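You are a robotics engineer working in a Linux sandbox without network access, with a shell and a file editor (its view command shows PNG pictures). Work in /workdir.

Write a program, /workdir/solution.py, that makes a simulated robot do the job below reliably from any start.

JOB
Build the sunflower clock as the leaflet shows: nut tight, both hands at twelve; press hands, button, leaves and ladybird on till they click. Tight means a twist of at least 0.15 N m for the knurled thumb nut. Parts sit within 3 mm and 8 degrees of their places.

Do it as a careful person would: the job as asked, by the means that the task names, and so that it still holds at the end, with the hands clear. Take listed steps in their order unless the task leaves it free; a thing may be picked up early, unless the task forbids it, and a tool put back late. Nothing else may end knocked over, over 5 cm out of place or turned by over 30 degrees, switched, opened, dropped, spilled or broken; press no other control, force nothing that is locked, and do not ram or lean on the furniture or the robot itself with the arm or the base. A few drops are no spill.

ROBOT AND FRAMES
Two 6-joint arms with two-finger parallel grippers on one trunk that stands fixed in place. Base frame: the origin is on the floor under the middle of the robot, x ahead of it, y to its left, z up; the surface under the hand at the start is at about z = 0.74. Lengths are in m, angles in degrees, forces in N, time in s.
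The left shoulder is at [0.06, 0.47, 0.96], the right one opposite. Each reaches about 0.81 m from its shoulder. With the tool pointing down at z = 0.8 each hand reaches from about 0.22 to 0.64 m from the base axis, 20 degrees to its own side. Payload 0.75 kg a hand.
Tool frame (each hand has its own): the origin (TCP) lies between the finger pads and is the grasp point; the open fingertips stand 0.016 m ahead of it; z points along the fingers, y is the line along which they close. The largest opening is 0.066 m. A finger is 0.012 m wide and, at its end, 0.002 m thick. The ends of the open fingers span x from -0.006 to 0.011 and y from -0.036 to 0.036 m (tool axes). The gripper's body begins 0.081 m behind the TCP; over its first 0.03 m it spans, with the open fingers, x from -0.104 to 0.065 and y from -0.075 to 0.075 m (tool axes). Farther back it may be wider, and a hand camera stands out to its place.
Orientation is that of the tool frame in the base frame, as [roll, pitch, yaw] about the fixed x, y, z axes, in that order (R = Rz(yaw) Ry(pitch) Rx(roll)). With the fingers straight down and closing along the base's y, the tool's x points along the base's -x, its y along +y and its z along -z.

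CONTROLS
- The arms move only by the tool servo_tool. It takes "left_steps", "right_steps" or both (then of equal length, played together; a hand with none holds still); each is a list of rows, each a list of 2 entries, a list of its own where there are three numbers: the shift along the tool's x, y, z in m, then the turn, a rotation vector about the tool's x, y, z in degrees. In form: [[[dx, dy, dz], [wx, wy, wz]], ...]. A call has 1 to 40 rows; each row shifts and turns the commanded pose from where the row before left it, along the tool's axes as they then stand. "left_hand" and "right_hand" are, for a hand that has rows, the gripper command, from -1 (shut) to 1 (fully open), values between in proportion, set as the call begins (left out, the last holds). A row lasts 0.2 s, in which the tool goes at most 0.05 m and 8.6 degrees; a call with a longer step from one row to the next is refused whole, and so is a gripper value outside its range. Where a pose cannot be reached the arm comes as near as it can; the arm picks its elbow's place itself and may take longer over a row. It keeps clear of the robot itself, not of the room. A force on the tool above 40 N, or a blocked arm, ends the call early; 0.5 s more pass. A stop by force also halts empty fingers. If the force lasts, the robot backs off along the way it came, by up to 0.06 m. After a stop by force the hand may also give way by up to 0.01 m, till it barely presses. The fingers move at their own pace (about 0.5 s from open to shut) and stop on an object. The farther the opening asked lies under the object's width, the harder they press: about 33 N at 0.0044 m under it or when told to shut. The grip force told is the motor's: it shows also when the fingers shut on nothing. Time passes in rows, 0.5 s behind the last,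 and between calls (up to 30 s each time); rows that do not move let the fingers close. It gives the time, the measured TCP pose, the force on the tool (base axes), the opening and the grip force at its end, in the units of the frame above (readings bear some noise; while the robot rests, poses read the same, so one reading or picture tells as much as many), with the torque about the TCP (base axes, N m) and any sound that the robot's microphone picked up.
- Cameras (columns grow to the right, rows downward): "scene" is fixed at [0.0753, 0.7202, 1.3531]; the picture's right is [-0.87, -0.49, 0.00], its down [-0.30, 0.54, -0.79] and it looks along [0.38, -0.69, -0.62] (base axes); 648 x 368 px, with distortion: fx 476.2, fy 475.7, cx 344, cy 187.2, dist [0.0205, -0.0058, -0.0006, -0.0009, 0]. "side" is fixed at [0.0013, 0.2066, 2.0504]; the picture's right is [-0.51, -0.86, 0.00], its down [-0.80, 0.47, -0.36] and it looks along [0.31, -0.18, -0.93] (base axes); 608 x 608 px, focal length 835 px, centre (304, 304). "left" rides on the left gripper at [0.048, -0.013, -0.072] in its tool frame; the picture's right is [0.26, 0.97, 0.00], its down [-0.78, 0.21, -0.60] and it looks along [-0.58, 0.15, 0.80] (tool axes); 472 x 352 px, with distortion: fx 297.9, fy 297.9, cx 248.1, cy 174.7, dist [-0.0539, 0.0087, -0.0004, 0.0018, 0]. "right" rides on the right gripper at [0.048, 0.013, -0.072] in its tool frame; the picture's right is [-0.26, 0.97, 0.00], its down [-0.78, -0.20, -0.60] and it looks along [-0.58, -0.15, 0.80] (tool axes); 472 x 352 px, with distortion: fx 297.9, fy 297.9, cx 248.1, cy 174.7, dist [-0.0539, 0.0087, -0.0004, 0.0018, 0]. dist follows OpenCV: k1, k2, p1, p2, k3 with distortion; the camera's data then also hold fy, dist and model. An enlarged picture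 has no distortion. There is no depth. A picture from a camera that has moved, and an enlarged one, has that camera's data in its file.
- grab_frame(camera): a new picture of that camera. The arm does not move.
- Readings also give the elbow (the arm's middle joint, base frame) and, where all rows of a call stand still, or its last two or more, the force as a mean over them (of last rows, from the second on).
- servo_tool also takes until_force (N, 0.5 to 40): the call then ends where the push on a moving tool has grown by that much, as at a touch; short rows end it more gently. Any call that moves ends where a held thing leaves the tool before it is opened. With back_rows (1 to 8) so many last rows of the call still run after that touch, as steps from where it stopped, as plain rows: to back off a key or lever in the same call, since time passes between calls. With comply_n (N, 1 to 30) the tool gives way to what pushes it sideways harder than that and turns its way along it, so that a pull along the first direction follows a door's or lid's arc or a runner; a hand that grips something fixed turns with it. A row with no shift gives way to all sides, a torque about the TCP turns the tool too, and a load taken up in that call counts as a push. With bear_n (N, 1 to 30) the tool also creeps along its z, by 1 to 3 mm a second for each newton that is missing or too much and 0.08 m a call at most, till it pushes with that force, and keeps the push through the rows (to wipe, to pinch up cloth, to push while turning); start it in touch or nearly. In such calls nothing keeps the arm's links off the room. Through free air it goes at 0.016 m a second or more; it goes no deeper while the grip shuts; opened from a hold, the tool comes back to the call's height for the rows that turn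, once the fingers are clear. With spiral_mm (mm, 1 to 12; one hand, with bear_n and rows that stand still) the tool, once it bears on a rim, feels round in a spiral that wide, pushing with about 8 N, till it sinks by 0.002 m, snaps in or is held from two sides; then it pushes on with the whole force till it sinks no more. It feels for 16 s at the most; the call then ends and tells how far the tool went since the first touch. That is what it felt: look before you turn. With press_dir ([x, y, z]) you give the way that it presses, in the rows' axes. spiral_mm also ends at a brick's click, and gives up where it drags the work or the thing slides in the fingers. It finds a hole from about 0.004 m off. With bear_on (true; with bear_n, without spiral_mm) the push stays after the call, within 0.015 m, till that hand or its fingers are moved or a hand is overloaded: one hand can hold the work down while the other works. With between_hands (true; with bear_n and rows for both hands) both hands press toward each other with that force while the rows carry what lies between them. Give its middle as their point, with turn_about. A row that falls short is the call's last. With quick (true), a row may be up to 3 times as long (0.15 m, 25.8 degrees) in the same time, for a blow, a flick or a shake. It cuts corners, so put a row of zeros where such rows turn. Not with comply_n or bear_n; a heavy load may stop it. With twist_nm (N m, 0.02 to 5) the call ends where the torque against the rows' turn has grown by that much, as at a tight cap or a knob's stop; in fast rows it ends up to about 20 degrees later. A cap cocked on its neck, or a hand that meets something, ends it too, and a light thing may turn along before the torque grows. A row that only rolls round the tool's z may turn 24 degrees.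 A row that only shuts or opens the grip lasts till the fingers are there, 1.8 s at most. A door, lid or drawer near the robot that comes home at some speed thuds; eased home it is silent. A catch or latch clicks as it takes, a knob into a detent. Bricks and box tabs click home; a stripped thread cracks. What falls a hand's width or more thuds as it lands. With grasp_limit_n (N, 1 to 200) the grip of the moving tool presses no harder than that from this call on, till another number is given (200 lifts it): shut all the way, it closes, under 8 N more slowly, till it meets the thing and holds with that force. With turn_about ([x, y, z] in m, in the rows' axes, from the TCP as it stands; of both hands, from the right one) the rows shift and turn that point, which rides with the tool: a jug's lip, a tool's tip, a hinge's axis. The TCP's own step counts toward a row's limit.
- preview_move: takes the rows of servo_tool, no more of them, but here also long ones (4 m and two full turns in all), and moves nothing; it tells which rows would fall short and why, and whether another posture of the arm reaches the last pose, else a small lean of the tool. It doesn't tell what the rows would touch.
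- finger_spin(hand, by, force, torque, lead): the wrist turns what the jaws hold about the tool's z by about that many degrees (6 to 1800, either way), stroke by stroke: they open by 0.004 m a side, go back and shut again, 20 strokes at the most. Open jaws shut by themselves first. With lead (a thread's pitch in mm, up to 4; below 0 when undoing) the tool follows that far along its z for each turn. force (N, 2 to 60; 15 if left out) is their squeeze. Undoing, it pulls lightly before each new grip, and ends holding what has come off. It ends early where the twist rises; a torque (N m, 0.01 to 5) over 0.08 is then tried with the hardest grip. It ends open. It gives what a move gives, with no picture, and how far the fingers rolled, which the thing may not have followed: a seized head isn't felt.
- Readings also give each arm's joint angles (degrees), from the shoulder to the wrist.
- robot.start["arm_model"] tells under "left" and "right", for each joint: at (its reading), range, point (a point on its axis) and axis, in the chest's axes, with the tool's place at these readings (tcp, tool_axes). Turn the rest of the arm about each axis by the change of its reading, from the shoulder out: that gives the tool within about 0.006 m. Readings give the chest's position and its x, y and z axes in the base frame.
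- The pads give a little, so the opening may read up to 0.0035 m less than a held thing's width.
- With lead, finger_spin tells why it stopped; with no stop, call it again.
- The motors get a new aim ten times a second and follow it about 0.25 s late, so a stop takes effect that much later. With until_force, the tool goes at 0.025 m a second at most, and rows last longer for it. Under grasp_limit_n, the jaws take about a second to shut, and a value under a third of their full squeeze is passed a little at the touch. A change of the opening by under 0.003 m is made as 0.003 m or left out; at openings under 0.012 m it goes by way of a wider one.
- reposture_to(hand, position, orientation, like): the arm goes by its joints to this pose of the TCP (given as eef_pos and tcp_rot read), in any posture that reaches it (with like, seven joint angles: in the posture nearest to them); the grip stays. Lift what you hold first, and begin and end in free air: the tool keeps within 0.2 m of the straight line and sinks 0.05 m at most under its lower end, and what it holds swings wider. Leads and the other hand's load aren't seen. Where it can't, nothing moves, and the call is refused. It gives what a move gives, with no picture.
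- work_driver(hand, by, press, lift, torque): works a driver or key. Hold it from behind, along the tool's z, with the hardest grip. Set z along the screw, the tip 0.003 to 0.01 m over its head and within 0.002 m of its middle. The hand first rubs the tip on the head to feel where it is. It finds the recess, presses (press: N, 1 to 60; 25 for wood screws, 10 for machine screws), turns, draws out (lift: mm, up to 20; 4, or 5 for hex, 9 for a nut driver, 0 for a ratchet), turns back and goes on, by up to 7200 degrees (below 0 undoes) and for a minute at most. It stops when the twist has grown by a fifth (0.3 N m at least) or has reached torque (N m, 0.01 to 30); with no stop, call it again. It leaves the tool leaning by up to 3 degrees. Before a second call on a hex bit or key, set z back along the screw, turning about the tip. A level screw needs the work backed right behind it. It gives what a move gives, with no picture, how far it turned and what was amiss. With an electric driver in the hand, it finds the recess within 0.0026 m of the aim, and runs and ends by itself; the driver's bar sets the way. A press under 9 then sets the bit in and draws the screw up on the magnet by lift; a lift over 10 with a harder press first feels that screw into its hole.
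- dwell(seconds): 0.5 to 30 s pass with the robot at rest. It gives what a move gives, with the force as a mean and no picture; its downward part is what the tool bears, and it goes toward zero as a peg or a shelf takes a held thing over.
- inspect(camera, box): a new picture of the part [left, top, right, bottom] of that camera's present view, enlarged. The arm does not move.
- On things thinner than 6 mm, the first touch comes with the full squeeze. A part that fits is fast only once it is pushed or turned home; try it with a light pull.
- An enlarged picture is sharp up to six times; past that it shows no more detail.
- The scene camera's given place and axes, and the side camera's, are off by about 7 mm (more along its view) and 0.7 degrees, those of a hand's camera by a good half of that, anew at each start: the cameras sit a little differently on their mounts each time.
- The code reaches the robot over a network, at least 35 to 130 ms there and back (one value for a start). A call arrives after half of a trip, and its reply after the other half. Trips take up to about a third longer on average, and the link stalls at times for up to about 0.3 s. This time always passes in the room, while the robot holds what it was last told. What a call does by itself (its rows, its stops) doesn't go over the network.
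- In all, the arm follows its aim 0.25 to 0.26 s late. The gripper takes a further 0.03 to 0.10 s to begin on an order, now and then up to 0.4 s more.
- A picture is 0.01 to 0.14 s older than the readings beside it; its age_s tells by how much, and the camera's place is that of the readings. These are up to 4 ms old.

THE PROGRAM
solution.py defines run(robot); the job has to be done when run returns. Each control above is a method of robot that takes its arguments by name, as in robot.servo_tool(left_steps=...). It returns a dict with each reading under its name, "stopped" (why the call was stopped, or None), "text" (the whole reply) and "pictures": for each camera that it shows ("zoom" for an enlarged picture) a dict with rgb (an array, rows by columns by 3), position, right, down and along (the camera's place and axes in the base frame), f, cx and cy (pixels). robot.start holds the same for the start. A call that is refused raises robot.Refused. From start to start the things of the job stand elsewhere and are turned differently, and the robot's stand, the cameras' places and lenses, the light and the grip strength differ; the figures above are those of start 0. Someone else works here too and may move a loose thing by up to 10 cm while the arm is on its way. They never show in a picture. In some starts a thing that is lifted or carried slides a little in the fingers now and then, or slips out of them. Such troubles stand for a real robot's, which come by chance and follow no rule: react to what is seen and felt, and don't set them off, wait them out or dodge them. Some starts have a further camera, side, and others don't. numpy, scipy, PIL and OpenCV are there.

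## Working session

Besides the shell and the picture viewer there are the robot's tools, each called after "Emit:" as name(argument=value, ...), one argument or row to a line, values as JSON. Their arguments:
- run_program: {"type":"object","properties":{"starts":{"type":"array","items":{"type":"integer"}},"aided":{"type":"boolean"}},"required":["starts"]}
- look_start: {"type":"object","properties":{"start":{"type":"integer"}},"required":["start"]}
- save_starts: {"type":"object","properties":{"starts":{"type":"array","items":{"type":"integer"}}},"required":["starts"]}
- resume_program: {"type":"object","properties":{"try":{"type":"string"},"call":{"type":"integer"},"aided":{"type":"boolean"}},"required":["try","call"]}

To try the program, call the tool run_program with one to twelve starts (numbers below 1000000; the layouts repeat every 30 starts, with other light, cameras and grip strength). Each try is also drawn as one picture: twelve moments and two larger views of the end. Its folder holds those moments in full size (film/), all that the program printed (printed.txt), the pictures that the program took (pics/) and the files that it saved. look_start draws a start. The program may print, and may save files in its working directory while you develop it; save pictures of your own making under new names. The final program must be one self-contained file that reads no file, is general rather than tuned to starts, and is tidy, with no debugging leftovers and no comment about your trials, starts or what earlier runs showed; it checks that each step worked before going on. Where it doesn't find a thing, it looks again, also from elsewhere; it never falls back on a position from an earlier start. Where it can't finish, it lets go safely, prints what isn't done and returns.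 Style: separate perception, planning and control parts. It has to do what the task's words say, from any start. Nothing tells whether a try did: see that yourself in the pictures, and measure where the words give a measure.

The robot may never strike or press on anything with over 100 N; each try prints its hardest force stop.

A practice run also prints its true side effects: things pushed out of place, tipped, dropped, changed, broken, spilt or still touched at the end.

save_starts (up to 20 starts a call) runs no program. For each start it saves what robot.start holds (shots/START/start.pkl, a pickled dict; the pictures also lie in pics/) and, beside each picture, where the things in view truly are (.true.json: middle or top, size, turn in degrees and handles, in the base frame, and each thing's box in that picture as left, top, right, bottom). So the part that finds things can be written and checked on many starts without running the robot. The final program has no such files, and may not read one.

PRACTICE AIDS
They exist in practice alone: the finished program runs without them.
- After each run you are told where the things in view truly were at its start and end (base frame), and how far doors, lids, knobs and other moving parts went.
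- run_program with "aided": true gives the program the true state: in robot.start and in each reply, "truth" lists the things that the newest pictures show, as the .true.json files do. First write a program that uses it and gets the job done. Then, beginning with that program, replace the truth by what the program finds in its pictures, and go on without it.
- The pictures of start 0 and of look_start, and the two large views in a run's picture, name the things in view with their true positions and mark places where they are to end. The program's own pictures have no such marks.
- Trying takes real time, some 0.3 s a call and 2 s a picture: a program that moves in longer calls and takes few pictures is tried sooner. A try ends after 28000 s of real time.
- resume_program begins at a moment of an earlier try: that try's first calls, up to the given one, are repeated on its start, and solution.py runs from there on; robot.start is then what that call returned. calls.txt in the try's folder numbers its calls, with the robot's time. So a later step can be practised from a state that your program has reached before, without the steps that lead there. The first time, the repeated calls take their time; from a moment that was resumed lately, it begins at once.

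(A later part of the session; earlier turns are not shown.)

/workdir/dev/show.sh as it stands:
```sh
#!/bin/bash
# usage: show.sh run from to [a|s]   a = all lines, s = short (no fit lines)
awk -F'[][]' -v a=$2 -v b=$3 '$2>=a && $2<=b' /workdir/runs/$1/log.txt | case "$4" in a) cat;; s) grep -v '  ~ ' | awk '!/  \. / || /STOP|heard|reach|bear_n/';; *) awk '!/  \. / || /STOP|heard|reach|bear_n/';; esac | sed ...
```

```bash
cd /workdir && cat src/10_kit.py src/25_scene.py
```

```text
# =============================================================================
# The kit and the gripper (sizes in mm)
# =============================================================================

def turned(points, degrees):
    return np.asarray(points, float) @ turn(UP * degrees * DEG)[:2, :2].T


def arc(radius, start, end, count):
    angles = np.linspace(start, end, count)
    return radius * np.c_[np.cos(angles), np.sin(angles)]


def mirrored(half):
    """A petal or leaf along x from its upper edge, which starts at the tip."""
    return [(u, -v) for u, v in half[:0:-1]] + half


def house(half_width, eaves, ridge, top, bottom):
    return [(-half_width, bottom), (half_width, bottom), (half_width, eaves),
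            (ridge, top), (-ridge, top), (-half_width, eaves)]


def petal_ring(petal, phase):
    outline = np.vstack([turned(petal, phase + 30 * k) for k in range(12)])
    return [Prism(outline, [house(14.7, 5.3, 5.3, 15.7, -12.7)], 0, 10.55)]


def washer(radius, hole, thickness):
    return [Prism(circle(radius), [circle(hole, 24)], 0, thickness)]


def knurled_washer():
    teeth = circle(1, 48) * np.tile([13.4, 12.5], 24)[:, None]
    return [Prism(teeth, [circle(4.65, 24)], 0, 9.75)]


def clock_hand(length, hole):
    neck = np.arcsin(4.4 / 8.9)
    arrow = [(4.4, length - 16.9), (7.4, length - 15), (0, length), (-7.4, length - 15), (-4.4, length - 16.9)]
    return [Prism([*arrow, *arc(8.9, np.pi / 2 + neck, 2.5 * np.pi - neck, 32)], [circle(hole, 24)], 0, 8.95)]


def leaf_pair():
    leaf = mirrored([(69.1, 0), (61.5, 5.75), (54, 10), (45, 13.8), (34, 15.8), (23, 14), (15.5, 10.4), (8.5, 4.55)])
    return washer(10.35, 3.66, 11.75) + [Prism(turned(leaf, angle), [], 0.15, 11.75) for angle in (10, 190)]


SHAFT_TIP, PEG_TIP = 94.4, 30.8


def stalk_shape():
    neck = np.arcsin(15 / 46.8)
    plate = [(-15, -160), (15, -160), *arc(46.8, neck - np.pi / 2, 1.5 * np.pi - neck, 64)]
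    shaft = [[(3.85, 41.3), (3.85, 64)], [(2.67, 64), (2.67, 77.8)], [(1.93, 77.8), (1.93, 88.2)],
             [(1.3, 88.2), (1.3, 92.9), (0.8, SHAFT_TIP)]]
    return ([Prism(plate, [], 0, 21.5), Prism(house(14, 5, 5.8, 14.07, -12), [], 21.5, 41.3)]
            + [Lathe(profile) for profile in shaft]
            + [Lathe([(2.93, 21.5), (2.93, 28.8), (1.44, PEG_TIP)], (0, y)) for y in (-112, -144)])


@dataclass(frozen=True)
class Pinch:
    """Where the fingertips take a part: their middle, the bearing of the tool's x axis, and the part's width there."""
    x: float
    y: float
    z: float
    bearing: float
    width: float
    cost: float = 0.0


@dataclass(eq=False)
class Kind:
    """A part of the kit. Its frame has its origin at the foot of its hole and, once built in, the stalk's axes."""
    name: str
    colours: tuple
    solids: list
    period: int             # the turn in degrees after which it looks the same; 0 if it is round
    pinches: list
    seat: tuple = ()        # where its origin ends on the stalk
    gates: tuple = ()       # on its way down: the height of each tip or shoulder that may catch it
    clicks: bool = False
    lookalikes: tuple = ()  # other poses in which its outline is nearly the same
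    thread: float = 0.0     # how far above its seat it stays until it is screwed down

    def skin(self):
        """Points spread over its upper side."""
        hull = np.vstack([solid.hull_points() for solid in self.solids])
        spacing = max(2 * MM, np.ptp(hull[:, :2], axis=0).max() / 40)
        axes = [np.arange(low + spacing / 2, high, spacing) for low, high in zip(hull.min(0)[:2], hull.max(0)[:2])]
        heights = np.arange(0.5 * MM, 0.05, 0.5 * MM)
        grid = np.stack(np.meshgrid(*axes, heights), -1).reshape(-1, len(heights), 3)
        filled = np.any([s.contains(grid) & (heights > s.bottom) & (heights < s.top) for s in self.solids], axis=0)
        return np.c_[grid[:, 0, :2], (filled * heights).max(1) + 0.7 * MM][filled.any(1)]

    def rim(self):
        """Its skin, and points all along its upper edges."""
        edges = [solid.edges(np.array([0.3, 0, 1.0]), 3 * MM)[0] for solid in self.solids]
        return np.vstack([self.skin[::2], *edges])

    @property
    def rest(self):
        return self.seat[2] + self.thread

    @property
    def tip(self):
        """The height of its post."""
        return PEG_TIP if self.seat[1] else SHAFT_TIP

    def seat_pose(self):
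        return pose_of(np.array(self.seat) * MM)

    def misturn(self, yaw):
        """How far that turn is from the nearest one that looks like none."""
        return wrap(yaw, self.period * DEG) if self.period else 0.0


def rim_pinches(width):
    return [Pinch(0, 0, 3, bearing, width) for bearing in range(0, 360, 15)]


def hub_pinches(axis, width, blind=0.0):
    """Across a hub with arms along the axis; blind is the cost of having the first arm right under the camera."""
    return [Pinch(0, 0, 3, bearing + skew, width, cost + abs(skew) / 8)
            for bearing, cost in ((axis, blind), (axis + 180, 0)) for skew in (0, -20, 20)]


def petal_pinches(phase, radius, width):
    """Across each pair of neighbouring petals, where their outer edges run parallel."""
    return [Pinch(*turned((radius, 0), bearing), 1.5, bearing, width) for bearing in range(phase, 360, 30)]


PETAL_TURNS = tuple(flat_pose(0, 0, 0, angle * DEG) for angle in range(30, 360, 30))

STALK = Kind('stalk', ('green',), stalk_shape(), 360,
             [Pinch(0, y, 5, bearing, 30, -y / 40) for y in (-72, -90, -128) for bearing in (90, 270)]
             + [Pinch(0, -3, 25, bearing, 28, 3) for bearing in (90, 270)]
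             + [Pinch(0, 1, 25, bearing, 26, 3) for bearing in (0, 180)])
RING = Kind('large petal ring', ('orange',),
            petal_ring(mirrored([(81.9, 0), (72.8, 7.4), (60.7, 11.7), (49.3, 12.4), (38.4, 9.6)]), 15),
            360, petal_pinches(0, 66, 53), (0, 0, 22), (44,), lookalikes=PETAL_TURNS)
DIAL = Kind('numbered petal ring', ('yellow',),
            petal_ring(mirrored([(73.9, 0), (65.75, 7.5), (54.8, 11.65), (46, 12.3)])[:-1], 0),
            360, petal_pinches(15, 60.5, 50), (0, 0, 33), (44,), lookalikes=PETAL_TURNS)
DISC = Kind('seed disc', ('brown',), washer(27.9, 4.68, 11.6), 0, rim_pinches(56), (0, 0, 44), (SHAFT_TIP, 77.8, 64))
NUT = Kind('thumb nut', ('ochre', 'white', 'yellow'), knurled_washer(), 0, rim_pinches(26), (0, 0, 56),
           (SHAFT_TIP, 77.8, 64), thread=5)
HOUR = Kind('hour hand', ('red',), clock_hand(40.9, 2.9), 360,
            hub_pinches(90, 18, 1.5) + [Pinch(0, 16, 3, bearing, 50, 15) for bearing in (0, 180)], (0, 0, 69),
            (SHAFT_TIP, 88.2, 77.8), clicks=True, lookalikes=(flat_pose(0, 32 * MM, 0, np.pi),))
MINUTE = Kind('minute hand', ('blue',), clock_hand(63.9, 2.31), 360, hub_pinches(90, 18, 1.5), (0, 0, 79),
              (SHAFT_TIP, 88.2), clicks=True, lookalikes=(flat_pose(0, 55 * MM, 0, np.pi),))
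BUTTON = Kind('button', ('ochre', 'yellow'), [Lathe([(7.53, 0), (7.53, 8.9), (5.88, 11.65), (2.8, 13.5), (0.2, 13.85)])],
              0, rim_pinches(15), (0, 0, 89), (SHAFT_TIP,), clicks=True)
LEAVES = Kind('leaves', ('green',), leaf_pair(), 180, hub_pinches(10, 21), (0, -112, 22), (PEG_TIP,), clicks=True)
LADYBIRD = Kind('ladybird', ('red',), [Lathe([(11.6, 0), (11.6, 9.3), (10.15, 13.4), (6.7, 16.5), (0.2, 17.6)])],
                0, rim_pinches(23), (0, -144, 22), (PEG_TIP,), clicks=True)
STEPS = (RING, DIAL, DISC, NUT, HOUR, MINUTE, BUTTON, LEAVES, LADYBIRD)
KIT = (STALK, *STEPS)
STEM_END = Pinch(0, -152, 6, 270, 30)

FULL_OPENING = 66 * MM
FINGERTIPS = np.array([4.0, 0.0, 15.0]) * MM


def box_corners(xs, ys, zs):
    return list(itertools.product(xs, ys, zs))


def finger_shape(side):
    """The blade of the finger on that side of the tool's y, with the inner face of its tip at y = 0."""
    return Block(box_corners((-0.8, 9.1), (-0.1 * side, 1.55 * side), (14,)),
                 box_corners((-14.2, 16.8), (3.5 * side, 17.9 * side), (-24,)))


def finger_root(side):
    return Block([], box_corners((-14.2, 16.8), (3.5 * side, 17.9 * side), (-24,))
                 + box_corners((-28, 27), (5 * side, 24 * side), (-62,)))


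PALM = Block([], box_corners((-104, 30), (-75, 75), (-81, -130)))
CAMERA_HOUSING = Block([], box_corners((34, 66), (-28, 28), (-68, -110)))


# =============================================================================
# Perception: what is where
# =============================================================================

class Part(Body):
    """A part of the kit. Its frame rides on nothing while it lies loose, else on a hand or on the stalk."""
    NOWHERE = pose_of((0, 0, -1))

    def __init__(self, kind):
        super().__init__(kind.solids, Frame(self.NOWHERE))
        self.kind = kind
        self.certainty = 0.0
        self.clicked = False

    @property
    def pose(self):
        return self.frame.world()

    @property
    def loose(self):
        return self.frame.parent is None

    @property
    def seated(self):
        return self.frame.anchor is not None

    def forget(self):
        self.frame.attach(None)
        self.frame.local, self.certainty = self.NOWHERE, 0.0

    def lay_flat(self):
        self.frame.attach(None)
        self.frame.local = flat_pose(*self.pose[:2, 3], TABLE_Z, yaw_of(self.pose))

    def on_post(self, height):
        """Its pose on the stalk at that height, if it is centred and level."""
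        return flat_pose(*self.kind.seat_pose()[:2, 3], height, yaw_of(self.frame.local))

    def check_seat(self):
        """Counts the part as seated if it sits on its post as the leaflet shows, and returns that."""
        kind, pose, home = self.kind, self.frame.local, self.on_post(self.kind.rest * MM)
        offset = (pose - home)[:3, 3] / MM
        sits = (norm(offset[:2]) < 2.2 and -2.5 < offset[2] < (0.7 if kind.clicks and not self.clicked else 1.8)
                and abs(kind.misturn(yaw_of(pose))) < 5 * DEG and tilt_of(pose) < (3.5 if self.radius > 0.025 else 7) * DEG)
        self.frame.anchor = home if sits else None
        return sits


@dataclass
class Sighting:
    """Where a hand saw a part that lay on the table."""
    arm: object
    joints: np.ndarray
    part: Part
    relative: np.ndarray    # the part's pose in the tool's frame
    certainty: float

    def pose(self, bias):
        return self.arm.kinematics.pose(self.joints + bias) @ self.relative

    def place(self):
        """The pose on the table that lies on the line of sight."""
        pose = self.pose(self.arm.bias)
        eye = apply(pose @ inverse(self.relative), self.arm.camera.local[:3, 3])
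        point = eye + (pose[:3, 3] - eye) * (TABLE_Z - eye[2]) / (pose[2, 3] - eye[2])
        return flat_pose(*point[:2], TABLE_Z, yaw_of(pose))


def joint_biases(arms, sightings):
    """How far each joint's reading is off, so that all sightings of a part have it flat on the table, at one place."""
    parts = list(dict.fromkeys(sighting.part for sighting in sightings))
    noise = np.r_[1.5, 1.5, 1, 0.5, 0.5, 0.3] * np.repeat([MM, DEG], 3)

    def residuals(values):
        biases, places = dict(zip(arms, values[:12].reshape(2, 6))), dict(zip(parts, values[12:].reshape(-1, 3)))
        misses = []
        for sighting in sightings:
            pose, (x, y, yaw) = sighting.pose(biases[sighting.arm]), places[sighting.part]
            misses.append(np.r_[pose[:3, 3] - (x, y, TABLE_Z), pose[:2, 2], wrap(yaw_of(pose) - yaw, 30 * DEG)] / noise)
        return np.r_[np.ravel(misses), values[:12] / np.radians(np.tile([2, 1, 2, 3, 3, 4], 2))]

    values = np.r_[arms[0].bias, arms[1].bias, np.ravel([(*p.pose[:2, 3], yaw_of(p.pose)) for p in parts])]
    for loss in ('soft_l1', 'cauchy'):
        values = least_squares(residuals, values, loss=loss, f_scale=1.5, x_scale=0.01, max_nfev=15).x
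    return values[:12].reshape(2, 6)


def surroundings(parts, margin):
    hull = np.vstack([part.world_hull() for part in parts])
    return np.vstack([hull + margin * heading(angle) for angle in np.arange(4) * np.pi / 2])


def lying(shift, turn_by):
    """The slack of a thing that lies flat."""
    return [shift, shift, 1e-3, 1e-3, 1e-3, turn_by]


def floating(shift, turn_by):
    return [shift] * 3 + [turn_by] * 3


TOOL_SLACK = floating(1.5, 0.4)
SEAT_SLACK = [0.3, 0.3, 0.1, 0.1, 0.1, 1]


class Scene:
    """The parts and the other things on the table, as the hands' cameras show them."""

    def __init__(self, arms):
        self.arms = arms
        self.parts = {kind: Part(kind) for kind in KIT}
        self.stalk = self.parts[STALK]
        self.table_colours = {}
        self.sightings, self.glances = [], []
        self.biases_known = False
        self.strangers = np.zeros((0, 2))

    def known(self):
        return [part for part in self.parts.values() if part.certainty]

    def hiders(self):
        return [*self.known(), *(body for arm in self.arms for body in arm.bodies)]

    def riding(self, frame):
        return [part for part in self.parts.values() if part.frame.parent is frame]

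    def group(self, part):
        """The part and what is seated on it."""
        return [part, *(rider for rider in self.riding(part.frame) if rider.seated)]

    def colour_view(self, arm, view):
        if arm not in self.table_colours:
            self.table_colours[arm] = table_colour(view)
        return ColourView(view, self.table_colours[arm])

    def calibrate(self, arm, slack):
        """Finds how the camera sits on the hand from where it sees the fingers."""
        fingers = list(arm.fingers.values())
        view = arm.picture()
        fit = Fit([view], [fingers], self.hiders(), {arm.camera: floating(slack, 0.1 * slack)})
        if slack > 1:
            fit.catch(0.012, 0).refine((20, 12, 8))
        return fit.refine((5, 3, 2)).keep(0.75)

    # -- finding things -----------------------------------------------------------------------------------------------

    def forget_loose(self):
        self.sightings, self.glances = [], []
        for part in self.parts.values():
            if part.loose:
                part.forget()

    def spot(self, arm):
        """Looks for the loose parts in what the hand's camera shows now, and keeps the likeliest place of each."""
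        colours = self.colour_view(arm, arm.picture())
        self.glances.append((arm, arm.joints, colours))
        for part in sorted(self.parts.values(), key=lambda part: -part.radius):
            for pose in self.candidates(part, colours) if part.loose else ():
                wanted = self.is_landmark(part) and norm(pose[:3, 3] - part.pose[:3, 3]) < 0.05
                if (wanted or part.certainty < 0.85) and not self.taken(pose[:3, 3], part):
                    self.examine(arm, part, pose)

    def candidates(self, part, colours):
        """Where the part may lie. A stalk that bears petals shows by them, and its turn by the green of its stem."""
        group = self.group(part)
        if len(group) == 1:
            return colours.candidates(part.kind)[:3]
        petals, before, turns = DIAL if self.parts[DIAL].seated else RING, part.frame.local, []
        for pose, other in itertools.product(colours.candidates(petals, petals.rest * MM)[:2], (np.eye(4), *PETAL_TURNS)):
            part.frame.local = pose @ other
            turns.append((colours.share(part, part.kind.colours, [*self.hiders(), *group]), part.pose))
        part.frame.local = before
        return [pose for green, pose in sorted(turns, key=lambda item: -item[0])[:2] if green > 0.3]

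    def is_landmark(self, part):
        """Whether sightings of the part are to tell the joints' biases."""
        return part.radius > 0.05 and not self.biases_known

    def taken(self, point, asker):
        """Whether a surely known part covers that point of the table."""
        return any(norm(apply(part.pose, part.kind.skin)[:, :2] - point[:2]).min() < 6 * MM for part in self.known()
                   if part.certainty > 0.75 and self.stalk not in (part, asker) and part is not asker)

    def examine(self, arm, part, pose):
        """Takes the part to lie near that pose, if an enlarged picture bears that out better than its last place."""
        before, group = part.frame.local, self.group(part)
        part.frame.local = pose
        view = arm.picture(surroundings(group, 0.015))
        hiders = [*{*self.hiders(), *group}]
        slack = {part.frame: [10, 10, 6, 3, 3, 10] if self.is_landmark(part) else [10, 10, 1, 0.2, 0.2, 10]}
        Fit([view], [group], hiders, slack).catch(0.012).refine((14, 10, 6, 4))
        trials, found = [], part.pose
        for other in (np.eye(4), *part.kind.lookalikes):
            part.frame.local = found @ other
            fit = Fit([view], [group], hiders, {part.frame: lying(3, 3)}).refine((6, 3))
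            trials.append((fit.agreement(group), part.pose))
        part.frame.local = max(trials, key=lambda trial: trial[0])[1]
        fit = Fit([view], [group], hiders, slack).refine((4, 2))
        shown = fit.support(group, view)[1] / max(sum(len(Outline(view, body, group).points) for body in group), 1)
        colour = self.colour_view(arm, view).share(part, part.kind.colours, hiders)
        certainty = fit.agreement(group) * min(1, 0.3 + shown) * min(1, 0.4 + colour)
        relative, part.frame.local = inverse(arm.pose) @ part.pose, before
        if certainty > 0.5:
            self.add(Sighting(arm, arm.joints, part, relative, certainty))

    def add(self, sighting):
        """Places each part by its best sighting, with the joints' biases that fit the landmarks best."""
        self.sightings.append(sighting)
        self.place_sighted()
        sure = [seen for seen in self.sightings if self.is_landmark(seen.part) and seen.certainty > 0.7
                and norm(seen.place()[:3, 3] - seen.part.pose[:3, 3]) < 0.05]
        if any(seen is sighting for seen in sure):
            for arm, bias in zip(self.arms, joint_biases(self.arms, sure)):
                arm.reset(bias)
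            self.place_sighted()

    def place_sighted(self):
        for sighting in sorted(self.sightings, key=lambda sighting: sighting.certainty):
            sighting.part.frame.local, sighting.part.certainty = sighting.place(), sighting.certainty

    def map_strangers(self):
        """Notes where coloured things stand that are no part of the kit."""
        vivid, bare = np.zeros(MAP_SHAPE, bool), np.zeros(MAP_SHAPE, bool)
        while self.glances:
            arm, joints, colours = self.glances.pop()
            colours.view.frame = Frame(arm.kinematics.pose(joints + arm.bias) @ arm.camera.local)
            mask = 1 - colours.mask(PLAIN)
            _, blobs = cv2.connectedComponents(mask)
            pixels = colours.view.project(np.vstack([apply(p.pose, p.kind.skin) for p in self.known()]))
            columns, rows = np.round(pixels[colours.view.inside(pixels)]).astype(int).T
            mask[np.isin(blobs, blobs[rows, columns])] = 0
            vivid |= cv2.morphologyEx(colours.from_above(mask, 0), cv2.MORPH_OPEN, disc_mask(5 * MM)) > 0
            bare |= cv2.erode(colours.from_above(colours.mask(['table']), 0), disc_mask(8 * MM)) > 0
        self.strangers = MAP_CORNER + np.argwhere((vivid & ~bare)[::3, ::3])[:, ::-1] * 3 * CELL

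    # -- measuring things that are about where they are expected ------------------------------------------------------

    def sight(self, arm, part, doubt, slack=None, tool_slack=TOOL_SLACK):
        """Measures a resting part, which may be that far off, and the hand's pose with it."""
        if part.frame.parent is self.stalk.frame:
            return self.sight(arm, self.stalk, doubt) and self.find_on_post([arm], part)
        group = self.group(part)
        view = arm.picture(surroundings(group, doubt + 5 * MM))
        slacks = {part.frame: slack or lying(doubt / MM, 3), arm.tool: tool_slack}
        return Fit([view], [group], self.hiders(), slacks).solve(doubt, 8 * DEG).keep(0.5 if len(group) == 1 else 0.45)

    def sight_held(self, arm, part, doubt):
        """Measures how a part sits in the hand. One view hardly tells its depth, so that is left to its swing."""
        group = self.group(part)
        view = arm.picture(surroundings(group, doubt + 3 * MM))
        slack = floating(doubt / MM, 1.5 * doubt / MM)
        slack[2] = 0.15 + slack[3] * DEG * norm(part.frame.local[:3, 3] - FINGERTIPS) / MM
        return Fit([view], [group], self.hiders(), {part.frame: slack}).solve(doubt, 8 * DEG).keep()

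    def watch(self, arms, part, slack, guesses=()):
        """Measures a part against the clock, from the hand that handles it and maybe from the side.

        Returns the hands whose pictures bear the result out.
        """
        if self.stalk.loose:
            self.stalk.lay_flat()
        clock = [built for built in self.group(self.stalk) if built is not part]
        post = self.stalk.pose @ part.kind.seat_pose()
        around = apply(post, np.c_[circle(0.032, 8), np.zeros(8)])
        near = [point + offset for point in (post[:3, 3], part.pose[:3, 3]) for offset in (-0.015 * UP, 0.02 * UP)]
        crops = np.vstack([around, around - 0.02 * UP, surroundings([part], 3 * MM)]), np.vstack([around, near])
        views = {arm: arm.picture(crop) for arm, crop in zip(arms, crops)}
        slacks = {**{built.frame: SEAT_SLACK for built in clock}, **{arm.tool: TOOL_SLACK for arm in arms},
                  self.stalk.frame: [1, 1, 0.2, 0.3, 0.3, 0.7], part.frame: slack}
        starts = [{part.frame: guess} for guess in guesses]
        for witnesses in dict.fromkeys([tuple(arms), *zip(arms)]):
            fit = Fit([views[arm] for arm in witnesses], [[part], clock], self.hiders(), slacks)
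            if fit.solve(5 * MM, starts=starts).keep(0.45):
                return witnesses
        return ()

    def find_on_post(self, arms, part):
        """Measures a part that is left on its post, where it rests on its seat or is caught above that."""
        last, anchor = part.frame.local, part.frame.anchor
        part.frame.local = part.frame.anchor = part.on_post(part.kind.rest * MM)
        guesses = [last, *(part.on_post(gate * MM) for gate in part.kind.gates if gate < part.kind.tip)]
        witnesses = self.watch(arms, part, [0.5, 0.5, 10, 3, 3, 3], guesses)
        part.frame.anchor = anchor
        if not witnesses:
            part.frame.local = last
        return witnesses
```

```bash
cd /workdir && cat src/35_plan.py; cat dev/hook.py; cat dev/x0.py; cat dev/build.sh
```

```text
# =============================================================================
# Planning: grips, places and ways
# =============================================================================

@dataclass
class Move:
    """One arm takes a part and sets it down at the goal, a pose on the table or on the stalk."""
    cost: float
    arm: object
    pinch: Pinch
    hold: np.ndarray        # the tool's pose in the part's frame
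    goal: np.ndarray = None


def hold_of(pinch, tilt):
    """The tool's pose in the part's frame; a tilt leans the camera's side down, which lengthens the reach."""
    over = flat_pose(*np.array([pinch.x, pinch.y, pinch.z]) * MM, pinch.bearing * DEG)
    lean = pose_of(np.sin(tilt * DEG) * np.array([-4, 0, 5]) * MM, turn((0, tilt * DEG, 0)))
    return over @ lean @ HANGING @ pose_of(-FINGERTIPS)


def opening_for(pinch):
    return (pinch.width + (11 if pinch.width > 45 else 18)) * MM


def footprint(kind, pose):
    return apply(pose, kind.rim)


def bulk(pose):
    """Points spread over the body and the wrist of a hand at that pose."""
    body = itertools.product(np.linspace(-104, 66, 6), np.linspace(-75, 75, 5), (-81, -130))
    return apply(pose, np.array([*body, *box_corners((-40, 40), (-40, 40), (-40, -170, -210))]) * MM)


def deck_gap(pose, opening):
    """How much nearer the robot would let a hand come to its deck, whose edge runs along y."""
    half = np.array([(2, opening / 2 / MM + 4, -26), (-4, 54, -72), (3, 54, -92), (34, 6, -87), (15, 24, -162)]) * MM
    beyond = apply(pose, np.vstack([half, half * [1, -1, 1]]))[:, ::2] - DECK_EDGE
    return (norm(np.maximum(beyond, 0)) + np.minimum(beyond.max(1), 0)).min() - 15 * MM


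def clock_footprint(pose, waiting=LADYBIRD):
    """The table that the clock covers by the time that the waiting part is built in."""
    spread = [kind for kind in (RING, LEAVES) if kind is RING or STEPS.index(kind) < STEPS.index(waiting)]
    return np.vstack([footprint(STALK, pose)] + [footprint(kind, pose @ kind.seat_pose()) for kind in spread])


def room_map(point_sets):
    """For each cell of the table, how far it is from the nearest of the points."""
    free = np.ones(MAP_SHAPE, np.uint8)
    for points in point_sets:
        free[cells_of(points)] = 0
    return cv2.distanceTransform(free, cv2.DIST_L2, 5) * CELL


def shortfall(value, wanted, step):
    return (np.maximum(wanted - value, 0) / step) ** 2


def cheapest(moves):
    return min((move for move in moves if np.isfinite(move.cost)), key=lambda move: move.cost, default=None)


class Planner:
    """Chooses where the clock is built, which hand takes a part and how, and where parts wait.

    It only uses the table within the outline of where the kit lay at first, and takes a leaning card to stand
    right behind that.
    """
    FINGERS = {side: (finger_shape(side), finger_root(side)) for side in (-1, 1)}
    EASY_REACH, FAR_REACH = 0.54, 0.57
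    STRANGER_HEIGHTS = (0.02, 0.04, 0.06)
    CLOCK_MARGIN = 16 * MM

    def __init__(self, scene):
        self.scene, self.arms = scene, scene.arms
        points = np.vstack([footprint(part.kind, part.pose)[:, :2] for part in scene.known()])
        self.area = ConvexHull(points).equations
        ys = np.arange(-0.45, 0.6, 0.015)
        far = self.area[self.area[:, 0] > 0.7]
        xs = (-(np.outer(ys, far[:, 1]) + far[:, 2]) / far[:, 0]).min(1).clip(0.55, points[:, 0].max()) + 0.025
        self.card = np.vstack([np.c_[xs + 0.5 * h, ys, np.full(len(ys), TABLE_Z + h)] for h in np.arange(0, 0.27, 0.02)])
        self.stem_side = 1 if scene.parts[LEAVES].pose[1, 3] >= 0 else -1
        self.site = scene.stalk.pose

    # -- what a pose costs ------------------------------------------------------------------------------------------

    def obstacles(self, without=None, riders=False):
        """Points on all that stands about but one part, and but what rides on that unless asked for."""
        strangers = self.scene.strangers
        columns = [np.c_[strangers, np.full(len(strangers), TABLE_Z + h)] for h in self.STRANGER_HEIGHTS]
        left_out = [without, *(self.scene.riding(without.frame) if without and not riders else ())]
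        parts = [footprint(part.kind, part.pose) for part in self.scene.known() if part not in left_out]
        return np.vstack([self.card, *columns, *parts])

    def clearance(self, arm, pose, opening, obstacles):
        """How far the hand at that pose stays from the obstacles, and its body from the table and the robot's deck."""
        points = apply(inverse(pose), obstacles[norm(obstacles - pose[:3, 3]) < 0.2])
        gaps = [apply(pose, block.corners)[:, 2] - TABLE_Z + 5 * MM for block in (PALM, CAMERA_HOUSING)]
        gaps += [block.distance(points) for block in (PALM, CAMERA_HOUSING)]
        for side, blocks in self.FINGERS.items():
            gaps += [block.distance(points - [0, side * opening / 2, 0]) for block in blocks]
        return min(np.concatenate(gaps).min(), deck_gap(arm.as_read(pose), opening))

    @staticmethod
    def strain(arm, pose):
        """Grows as the arm nears the end of its reach or has to roll its forearm."""
        joints = arm.kinematics.rough_posture(pose) - arm.bias * [0, 1, 1, 0, 0, 0]
        leeway = arm.kinematics.leeway(joints)
        sideways = abs(pose[:3, 2] @ heading(bearing_of(pose[:3, 3] - arm.kinematics.shoulder) + np.pi / 2))
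        roll = np.arctan2(sideways, abs(np.sin(joints[4])) + 0.1)
        if leeway < -1 * DEG or roll > 55 * DEG:
            return np.inf
        return shortfall(leeway, 15 * DEG, 6 * DEG) + shortfall(leeway, 5 * DEG, 2 * DEG) + (roll / (40 * DEG)) ** 2

    def cost(self, arm, pose, opening, obstacles):
        strain = self.strain(arm, pose)
        if np.isinf(strain):
            return strain
        clearance = self.clearance(arm, pose, opening, obstacles)
        return strain + shortfall(clearance, 14 * MM, 8 * MM) + shortfall(clearance, 3 * MM, 2 * MM)

    def grips(self, part, tilts):
        """The ways to take the part, the best first."""
        obstacles, moves = self.obstacles(part, riders=True), []
        probes = footprint(part.kind, part.pose)[::len(part.kind.rim) // 12]
        hiders = [other for other in self.scene.known() if other not in self.scene.group(part)]
        for arm, pinch, tilt in itertools.product(self.arms, part.kind.pinches, tilts):
            hold = hold_of(pinch, tilt)
            cost = self.cost(arm, part.pose @ hold, opening_for(pinch), obstacles) + (tilt / 25) ** 2 + pinch.cost
            if np.isfinite(cost):
                unseen = hidden(probes, apply(part.pose @ hold, arm.camera.local[:3, 3]), hiders).mean()
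                moves.append(Move(cost + 4 * unseen, arm, pinch, hold))
        return sorted(moves, key=lambda move: move.cost)

    def transfer(self, part, goals, tilts):
        """The best way to bring the part to one of the goals with a single grip."""
        obstacles, grips, moves = self.obstacles(part), self.grips(part, tilts), []
        for arm in self.arms:
            for grip in [grip for grip in grips if grip.arm is arm][:1 if part.kind.period == 0 else None]:
                moves += [replace(grip, goal=goal, cost=grip.cost + self.cost(
                    arm, goal @ grip.hold, grip.pinch.width * MM + 6 * MM, obstacles)) for goal in goals]
        return cheapest(moves)

    def mounting(self, part):
        """The best way to take the part and put it on the stalk."""
        seat = self.scene.stalk.pose @ part.kind.seat_pose()
        goals = [seat @ flat_pose(0, 0, 0, angle * DEG) for angle in range(0, 360, part.kind.period or 15)]
        return self.transfer(part, goals, (0, 12, 22) if part.kind in (RING, DIAL) else (0,))

    # -- places on the table ----------------------------------------------------------------------------------------

    def overhang(self, points):
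        return (points[..., :2] @ self.area[:, :2].T + self.area[:, 2]).max((-1, -2))

    def waiting(self):
        return [part for part in self.scene.known() if part.loose and part is not self.scene.stalk]

    @staticmethod
    def gap(part, points):
        return look_up(room_map([points]), footprint(part.kind, part.pose)).min()

    def awkwardness(self, pose):
        """Small where both hands reach straight down on the shaft, and the hand on the leaves' side along the stem."""
        reach = max(self.reaches(pose, NUT).values())
        stem = self.stem_side * wrap(yaw_of(pose) - np.pi / 2)
        stem_end = apply(pose, (0, STEM_END.y * MM, 0))
        return (shortfall(-reach, -0.53, 0.02) + (wrap(stem - 103 * DEG) / (7 * DEG)) ** 2
                + shortfall(stem_end[0], 0.28, 0.01))

    def reaches(self, site, kind):
        """How far each arm has to reach for the part's place on a clock that lies there."""
        seat = apply(site, np.array(kind.seat or (0, 0, 0)) * MM)
        return {arm: norm((seat - arm.kinematics.shoulder)[:2]) for arm in self.arms}

    def stalk_is_handy(self, kind):
        """Whether the stalk lies well for that step. After the nut, one hand's reach is enough."""
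        if STEPS.index(kind) > STEPS.index(NUT):
            return min(self.reaches(self.scene.stalk.pose, kind).values()) < self.FAR_REACH
        return self.awkwardness(self.scene.stalk.pose) < 5

    def choose_site(self):
        """Where the stalk is to lie: handy, and with few parts in the way."""
        rooms = {part: room_map([footprint(part.kind, part.pose)]) for part in self.waiting()}
        strangers = room_map([self.scene.strangers])

        def cost(pose):
            moved = sum(1 + (part.radius / 0.05) ** 2 for part, room in rooms.items()
                        if look_up(room, clock_footprint(pose, part.kind)).min() < self.CLOCK_MARGIN)
            return (self.awkwardness(pose) + moved + shortfall(-self.overhang(footprint(STALK, pose)), -5 * MM, 7 * MM)
                    + shortfall(look_up(strangers, clock_footprint(pose)).min(), 0.03, 5 * MM))

        sites = [flat_pose(x, y, TABLE_Z, self.stem_side * stem * DEG + np.pi / 2) for x in np.arange(0.28, 0.395, 0.01)
                 for y in np.arange(-0.05, 0.055, 0.01) for stem in (98, 103, 108)]
        self.site = min((site for site in sites if self.awkwardness(site) < 1.5), key=cost)

    def builders(self, kind):
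        """The arms that reach the part's place on the clock."""
        reaches = self.reaches(self.site, kind)
        return [arm for arm in self.arms if reaches[arm] < max(min(reaches.values()), self.FAR_REACH) + MM]

    def parking(self, part, reserved=(), may_displace=False):
        """The best way to set the part down at a free place, from which it can be built in or is nearer to that."""
        kind, others = part.kind, [other for other in self.scene.known() if other not in self.scene.group(part)]
        small = [other for other in others if may_displace and other.radius < 0.04 and other.loose]
        kept = [footprint(other.kind, other.pose) for other in others if other not in small]
        room = room_map([*kept, self.scene.strangers, *reserved])
        if kind is not STALK:
            room = np.minimum(room, room_map([clock_footprint(self.site, kind)]) - self.CLOCK_MARGIN + 5 * MM)
        small_rooms = [room_map([footprint(other.kind, other.pose)]) for other in small]
        places = np.array([(x, y, TABLE_Z) for x in np.arange(0.2, 0.65, 0.012) for y in np.arange(-0.35, 0.5, 0.012)])
        places = places[self.overhang(places[:, None]) < 0]
        outline = kind.rim[::max(1, len(kind.rim) // 150)]
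        pinched = np.mean([(pinch.x, pinch.y, 0) for pinch in kind.pinches], axis=0) * MM
        wanted = 0.012 if part.radius > 0.05 else 0.028
        grips, obstacles, moves = self.grips(part, (0, 15, 25, 33, 40, 46, 52)), self.obstacles(part), []
        for arm in self.arms:
            shoulder = arm.kinematics.shoulder
            for grip in [grip for grip in grips if grip.arm is arm][:5]:
                for spin in (0,) if kind.period == 0 else (0, -25, 25):
                    yaws = (yaw_of(part.pose) + spin * DEG + np.arctan2(*(places - shoulder).T[1::-1])
                            - bearing_of(part.pose[:3, 3] - shoulder))
                    turns = Rotation.from_rotvec(np.outer(yaws, UP)).as_matrix()
                    points, fingertips, wrists = (places[:, None] + np.einsum('nij,kj->nki', turns, local) for local in (
                        outline, [pinched], [grip.hold[:3, 3] - arm.kinematics.lengths[2] * grip.hold[:3, 2]]))
                    reach = np.min([norm((fingertips[:, 0] - builder.kinematics.shoulder)[:, :2])
                                    for builder in self.builders(kind)], axis=0)
                    gap = look_up(room, points).min(1)
                    costs = (np.maximum(reach - self.EASY_REACH, 0) / 0.01 + shortfall(gap, wanted, 8 * MM)
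                             + np.where(gap < 6 * MM, np.inf, 0) + shortfall(-self.overhang(points), 0, 6 * MM)
                             + sum(2.0 * (look_up(other, points).min(1) < wanted) for other in small_rooms)
                             + shortfall(places[:, 0], 0.285, 0.015) + norm(places - part.pose[:3, 3]) / 0.1)
                    stretch = norm(wrists[:, 0] - shoulder)
                    ranks = costs + shortfall(-stretch, -0.55, 0.015) + shortfall(stretch, 0.3, 0.03)
                    for best in np.argsort(ranks)[:4]:
                        goal = pose_of(places[best], turns[best])
                        cost = self.cost(arm, goal @ grip.hold, opening_for(grip.pinch), obstacles)
                        moves.append(replace(grip, goal=goal, cost=grip.cost + costs[best] + cost))
        return cheapest(moves)

    # -- ways -------------------------------------------------------------------------------------------------------

    def way(self, arm, goal, load=None):
        """Joint angles that go up, across and down to the goal, as low as is clear of everything."""
        obstacles = np.vstack([self.obstacles(load), *(bulk(other.pose) for other in self.arms if other is not arm)])
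        carried = load and Block(apply(load.frame.local, load.hull) / MM)
        low_points = np.vstack([FINGERTIPS[None]] + ([carried.corners] if load else []))

        def raised(pose, height):
            return shifted(pose, UP * max(0, TABLE_Z + height - apply(pose, low_points)[:, 2].min()))

        def clearance(joints):
            pose = arm.true_pose(joints)
            gap = self.clearance(arm, pose, arm.gap, obstacles)
            return min(gap, carried.distance(apply(inverse(pose), obstacles)).min()) if load else gap

        options = []
        for height, timing in itertools.product((0.045, 0.075, 0.135) if load else (0.135,), (1, 0.35, 3)):
            rise, above = arm.line(raised(arm.pose, height)), raised(goal, height)
            first, last = rise[-1], arm.joints_for(above)
            across = []
            for share in np.linspace(0, 1, int(np.abs((last - first) / [1, 1, 2, 3, 3, 3]).max() / (4 * DEG)) + 2)[1:]:
                joints = first + (last - first) * np.r_[[share] * 5, share ** timing]
                pose = arm.true_pose(joints)
                level = (1 - share) * arm.true_pose(first)[2, 3] + share * above[2, 3]
                across.append(arm.joints_for(shifted(pose, UP * (level - pose[2, 3])), joints))
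            gap = min(clearance(joints) for joints in across)
            options.append((min(gap, 15 * MM), -len(options), rise + across + arm.line(goal, across[-1])))
            if gap >= 15 * MM:
                break
        return max(options)[2]

    def lookout(self, arm, target, busy):
        """A pose from which the camera sees the target from the side, clear of the other hand at its busy poses."""
        obstacles = np.vstack([self.obstacles(), *map(bulk, busy)])
        hiders = [body for body in self.scene.hiders() if body not in arm.bodies]
        probes = target + np.c_[circle(0.012, 8), np.zeros(8)]
        options = []
        for swing, distance, dip in itertools.product(range(-45, 46, 15), (0.29, 0.32, 0.35), (20, 28)):
            toward = heading(bearing_of(arm.kinematics.shoulder - target) + swing * DEG)
            rotation = turn(UP * bearing_of(toward)) @ turn((0, 20 * DEG, 0)) @ HANGING[:3, :3]
            camera = target + distance * (np.cos(dip * DEG) * toward + np.sin(dip * DEG) * UP)
            pose = pose_of(camera - rotation @ (arm.camera.local[:3, 3] * [1, 0, 1]), rotation)
            cramped = shortfall(self.clearance(arm, pose, FULL_OPENING, obstacles), 30 * MM, 10 * MM)
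            options.append(Move(self.strain(arm, pose) + cramped + 3 * hidden(probes, camera, hiders).mean()
                                + (swing / 45) ** 2 + (distance - 0.29) / 0.05 + (dip - 20) / 8, arm, None, None, pose))
        return cheapest(options).goal

    @staticmethod
    def viewpoint(arm, x, y, z, inward=0, tilt=-10):
        """A pose that faces ahead or so many degrees inward, with y counted toward the arm's own side."""
        side = np.sign(arm.kinematics.shoulder[1])
        return flat_pose(x, side * y, z, np.pi - side * inward * DEG) @ pose_of(rotation=turn((0, tilt * DEG, 0))) @ HANGING


# ---- development hook ----
import os, pickle, time, sys, traceback
np.set_printoptions(precision=2, suppress=True, linewidth=220)
class Dev:
    calls = 0; truth = {}; log = None; images = 0; job = None; overlays = True; shots = None
def note(*words):
    print(f'[{Dev.calls}]', *[f'{w:.2f}' if isinstance(w, float) else w for w in words], file=Dev.log, flush=True)
class Spy:
    def __init__(self, robot):
        self.robot = robot; self.start = robot.start; self.Refused = robot.Refused; self.absorb(robot.start)
    def absorb(self, r):
        for t in r.get('truth') or []: Dev.truth[t['name']] = dict(t, call=Dev.calls)
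    def __getattr__(self, name):
        def call(**kw):
            Dev.calls += 1
            r = getattr(self.robot, name)(**kw); self.absorb(r)
            if name == 'inspect' and Dev.shots is not None:
                Dev.shots.append(dict(r['pictures']['zoom'], rgb=cv2.imencode('.png', r['pictures']['zoom']['rgb'])[1]))
            if name not in ('inspect', 'grab_frame'):
                side = kw.get('hand') or ('left' if 'left_steps' in kw else 'right')
                opts = {k: (round(v, 2) if isinstance(v, float) else v) for k, v in kw.items() if 'steps' not in k}
                extra = [l for l in r['text'].split('\n') if not l.startswith(('left_', 'right_', 'clock', 'chest', 'left joints', 'right joints'))]
                note('  .', name[:6], side[0], len(kw.get(side + '_steps', [])), opts or '', 't', r.get('clock'), 'F', r.get(side + '_contact_force'),
                     r.get(side + '_mean force', ''), 'M', r.get(side + '_moment'), 'gap', r.get(side + '_finger_gap') * 1e3, 'STOP ' + r['stopped'] if r['stopped'] else '', ' | '.join(extra))
            return r
        return call
def _picture(fit, label):
    return np.hstack([draw(v, fit.outlines, 1, f'{Dev.calls} {label} ' + ' '.join(f'{fit.support(g, v)[0]:.2f}' for g in fit.groups)) for v in fit.views])
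def _overlay(fit, label):
    Dev.images += 1
    if Dev.overlays: cv2.imwrite(f'ov/{Dev.calls:04d}_{Dev.images:04d}_{label}.jpg', _picture(fit, label), [1, 88])
_keep = Fit.keep
def _spy_keep(self, *a, **k):
    names = '+'.join(g[0].kind.name.split()[0] if hasattr(g[0], 'kind') else 'f' for g in self.groups)
    label = sys._getframe(1).f_code.co_name + '_' + names
    _overlay(self, label); shares = ' '.join(f'{self.support(g, v)[0]:.2f}' for v in self.views for g in self.groups)
    kept = _keep(self, *a, **k)
    note('  ~' if kept else '  ? FAILED', label, shares, 'tries', getattr(self, 'rounds', 0))
    return kept
Fit.keep = _spy_keep
_refine = Fit.refine
def _spy_refine(self, *a):
    self.rounds = getattr(self, 'rounds', 0) + 1
    return _refine(self, *a)
Fit.refine = _spy_refine
def _traced(cls, name):
    f = getattr(cls, name)
    def g(self, *a, **k):
        words = [x.kind.name if isinstance(x, Part) else x.name if isinstance(x, Kind) else x.side if isinstance(x, Arm) else
                 f'{x.arm.side} tilt {np.arccos(-x.hold[2, 2]) / DEG:.0f} cost {x.cost:.1f}' if isinstance(x, Move) else '' for x in a]
        note('>>', name, *words)
        try: return f(self, *a, **k)
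        except Setback as e:
            if not hasattr(e, 'told'): note('!! setback', name, e); e.told = True
            raise
    setattr(cls, name, g)
_follow = Arm.follow; MOVES = []
def _spy_follow(self, path, pace=1.0, free=True):
    b, c = self.joints.copy(), self.command.copy(); ran = _follow(self, path, pace, free)
    MOVES.append(dict(call=Dev.calls, side=self.side, before=b, c0=c, path=np.array(path), command=self.command.copy(), after=self.joints.copy(), free=free, ran=ran, pace=pace, lead=self.lead.copy()))
    return ran
Arm.follow = _spy_follow
def compare(job, kinds=None):
    for name, t in Dev.truth.items():
        if name in KINDS and (kinds is None or KINDS[name] in kinds):
            p = job.scene.parts.get(KINDS[name])
            if p is None: note('   missing', name); continue
            d = step_between(truth_pose(t), p.pose) / U; per = p.kind.period
            note('   ', name, f'cert {p.certainty:.2f}', (p.pose[:3, 3] - truth_pose(t)[:3, 3]) / MM, f'{wrap(d[5], per) if per else 0:.1f}', 'at', t['call'], t['centre'], t['foot_top_z'], 'tilt', t['tilt'])
import io
def dumps(thing):
    solids = {id(k.solids): i for i, k in enumerate(KIT)}
    class P(pickle.Pickler):
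        def persistent_id(self, o):
            if isinstance(o, Kind): return ('kind', KIT.index(o))
            if isinstance(o, list) and id(o) in solids: return ('solids', solids[id(o)])
            if isinstance(o, Spy) or type(o).__name__ == 'Replay': return ('robot', 0)
            if isinstance(o, ColourView): return ('none', 0)
            if isinstance(o, type) and o.__name__ == 'Refused': return ('refused', 0)
            if isinstance(o, dict) and 'clock' in o and 'text' in o: return ('reply', repr({k: v for k, v in o.items() if k in ('stopped', 'text')}))
            if isinstance(o, type) and globals().get(o.__name__) is o and o.__module__ == Job.__module__: return ('class', o.__name__)
        def reducer_override(self, o):
            if type(o).__module__ == Job.__module__ and not isinstance(o, type) and not callable(o): return (object.__new__, (type(o),), o.__dict__)
            return NotImplemented
    f = io.BytesIO(); P(f).dump(thing); return f.getvalue()
def loads(data, robot):
    class Q(pickle.Unpickler):
        def persistent_load(self, k):
            return {'kind': lambda: KIT[k[1]], 'solids': lambda: KIT[k[1]].solids, 'robot': lambda: robot, 'none': lambda: None, 'refused': lambda: robot.Refused, 'reply': lambda: eval(k[1]), 'class': lambda: globals()[k[1]]}[k[0]]()
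    return Q(io.BytesIO(data)).load()
def checkpoint(job, name):
    open(f'state_{Dev.calls:04d}_{name}.pkl', 'wb').write(dumps(job))
def restore(path, robot):
    Dev.calls = int(os.path.basename(path).split('_')[1])
    return loads(open(path, 'rb').read(), robot)
def _recorded(name):
    f = getattr(Scene, name)
    def g(self, *a, **k):
        if Dev.shots is not None: return f(self, *a, **k)
        state = dumps((self, a, k)); Dev.shots = []; first = Dev.calls + 1
        try: return f(self, *a, **k)
        finally:
            what = next((x.kind.name.split()[0] for x in a if isinstance(x, Part)), '')
            pickle.dump((name, state, Dev.shots, dict(Dev.truth)), open(f'rec/{first:04d}_{name}_{what}.pkl', 'wb')); Dev.shots = None
    setattr(Scene, name, g)
def _after(cls, name, fn):
    f = getattr(cls, name)
    def g(self, *a, **k):
        try: return f(self, *a, **k)
        finally: fn(self, *a)
    setattr(cls, name, g)
def true_state(job):
    job.handler.arms[0].robot.grab_frame(camera='scene')
    T = {KINDS[n]: t for n, t in Dev.truth.items() if n in KINDS}
    if STALK not in T: return
    S = truth_pose(T[STALK]); note('   truth stalk', S[:3, 3] / MM, yaw_of(S) / DEG, 'tilt', T[STALK]['tilt'], 'mine', job.scene.stalk.pose[:3, 3] / MM, yaw_of(job.scene.stalk.pose) / DEG)
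    for k in STEPS:
        if k in T:
            r = inverse(S) @ truth_pose(T[k]); p = job.scene.parts[k]
            if r[2, 3] > 5 * MM or T[k]['tilt'] > 3 or not p.loose:
                if k is Dev.current or Dev.current is None: note('   truth', k.name, r[:3, 3] / MM, f'{yaw_of(r) / DEG:.1f}', 'tilt', T[k]['tilt'], 'age', Dev.calls - T[k]['call'], 'mine', p.frame.local[:3, 3] / MM, f'{yaw_of(p.frame.local) / DEG:.1f} {tilt_of(p.frame.local) / DEG:.1f}')
def _stepped(job, kind):
    Dev.current = kind
    if Dev.truth: true_state(job)
    if sys.exc_info()[0] is None:
        checkpoint(job, kind.name.split()[0] + ('_tight' if kind is NUT and job.tight else ''))
def _surveyed(h):
    if Dev.truth: h.arms[0].robot.grab_frame(camera='scene')
    words = []
    for k, p in h.scene.parts.items():
        t = next((t for n, t in Dev.truth.items() if KINDS.get(n) is k), None)
        if p.loose: words.append(f'{k.name[:4]} {p.certainty:.2f}' + (f'/{norm((p.pose - truth_pose(t))[:3, 3]) / MM:.0f}' if t else ''))
    note('   found', *words, 'offsets', *[np.degrees(a.bias).round(1) for a in h.arms])
def run(robot):
    os.makedirs('ov', exist_ok=True); os.makedirs('rec', exist_ok=True); Dev.log = open('log.txt', 'w'); t0 = time.time()
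    for cls, names in ((Handler, 'survey take set_down relay place_stalk let_go post_lookout inspect_seat'), (Job, 'step'), (Fitting, 'aim lower release'), (Tightening, 'stroke')):
        for name in names.split(): _traced(cls, name)
    _after(Job, 'step', _stepped); _after(Handler, 'survey', _surveyed)
    _after(Fitting, 'look', lambda f, *a: note('   at', (f.offset() / U).round(1), f'h {f.height() / MM:.1f}', 'corr', *[(step_between(a.tool.anchor, a.pose) / U).round(1) for a in (f.arm, f.observer)]))
    _after(Fitting, 'pass_gate', lambda f, g: note(f'   gate {g / MM:.0f} end'))
    _after(Arm, 'settle', lambda a, goal, point, *t: note('   settled', ((apply(a.pose, point) - apply(goal, point)) / MM).round(1), f'{norm(turn_vector(inverse(goal) @ a.pose)) / DEG:.1f}'))
    _after(Arm, 'feel', lambda a, *t: note('   felt'))
    _after(Scene, 'find_on_post', lambda s, arms, p: note('   on post', (p.frame.local[:3, 3] / MM).round(1), f'yaw {yaw_of(p.frame.local) / DEG:.1f} tilt {tilt_of(p.frame.local) / DEG:.1f}'))
    _after(Tightening, 'look', lambda t: note('   nut', (t.nut.frame.local[:3, 3] / MM).round(1), 'tool', (step_between(t.round_nut(yaw_of(t.turner.pose @ HANGING)), t.turner.pose) / U).round(1)))
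    _after(Handler, 'check_hold', lambda h, arm, part: note('   hold', (step_between(inverse(h.origins[part].hold), part.frame.local) / U).round(1), f'gap {arm.gap / MM:.1f}'))
    for name in ('sight', 'sight_held', 'spot', 'watch', 'calibrate', 'review'):
        if hasattr(Scene, name): _recorded(name)
    try: experiment(Spy(robot))
    except Exception:
        note(traceback.format_exc()); print(traceback.format_exc()[-150:])
    pickle.dump(MOVES, open('moves.pkl', 'wb'))
    print('calls', Dev.calls, 'real', round(time.time() - t0), 'cpu', round(time.process_time()))
Dev.current = None
def experiment(robot):
    Job.SETBACKS = 4
    job = Job(robot); job.run()
    Dev.current = None
    if Dev.truth: true_state(job)
#!/bin/bash
# usage: dev/build.sh [experiment.py]
cd /workdir
if [ -z "$1" ]; then cat src/*.py > solution.py; else cat src/*.py dev/common.py dev/hook.py "$1" > solution.py; fi
python3 -m py_compile solution.py && wc -l solution.py
```

```bash
cd /workdir && W=230 dev/show.sh runs/029_start9 1395 1430 a | head -70; grep -E '!!|found|Traceback' runs/029_start9/log.txt | cut -c1-200
```

```text
[115]    found stal 0.95/2 larg 0.97/3 numb 0.97/3 seed 0.87/2 thum 0.88/1 hour 0.88/1 minu 0.94/1 butt 0.99/2 leav 0.90/3 lady 0.94/3 offsets [ 1.7  0.2  0.3 -3.6 -1.7  3.6] [-1.1 -0.1  0.4  2.5  0.5
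[851] !! setback step the thumb nut does not get tight
[922]    found stal 0.82/1 hour 0.96/2 minu 0.87/1 butt 0.97/2 leav 0.87/3 lady 0.93/2 offsets [ 1.7  0.2  0.3 -3.6 -1.7  3.6] [-1.1 -0.1  0.4  2.5  0.5 -0.1]
[1345] !! setback step the thumb nut does not get tight
[1409]    found stal 0.87/1 hour 0.91/2 minu 0.98/1 butt 0.86/1 leav 0.86/3 lady 0.94/3 offsets [ 1.7  0.2  0.3 -3.6 -1.7  3.6] [-1.1 -0.1  0.4  2.5  0.5 -0.1]
[1423] !! setback take the fingers have missed the stalk
[1487]    found stal 0.85/1 hour 0.89/2 minu 0.99/2 butt 0.94/2 leav 0.90/3 lady 0.94/2 offsets [ 1.7  0.2  0.3 -3.6 -1.7  3.6] [-1.1 -0.1  0.4  2.5  0.5 -0.1]
[1505] !! setback take the fingers have missed the stalkawk: fatal: cannot open file `/workdir/runs/runs/029_start9/log.txt' for reading: No such file or directory
```

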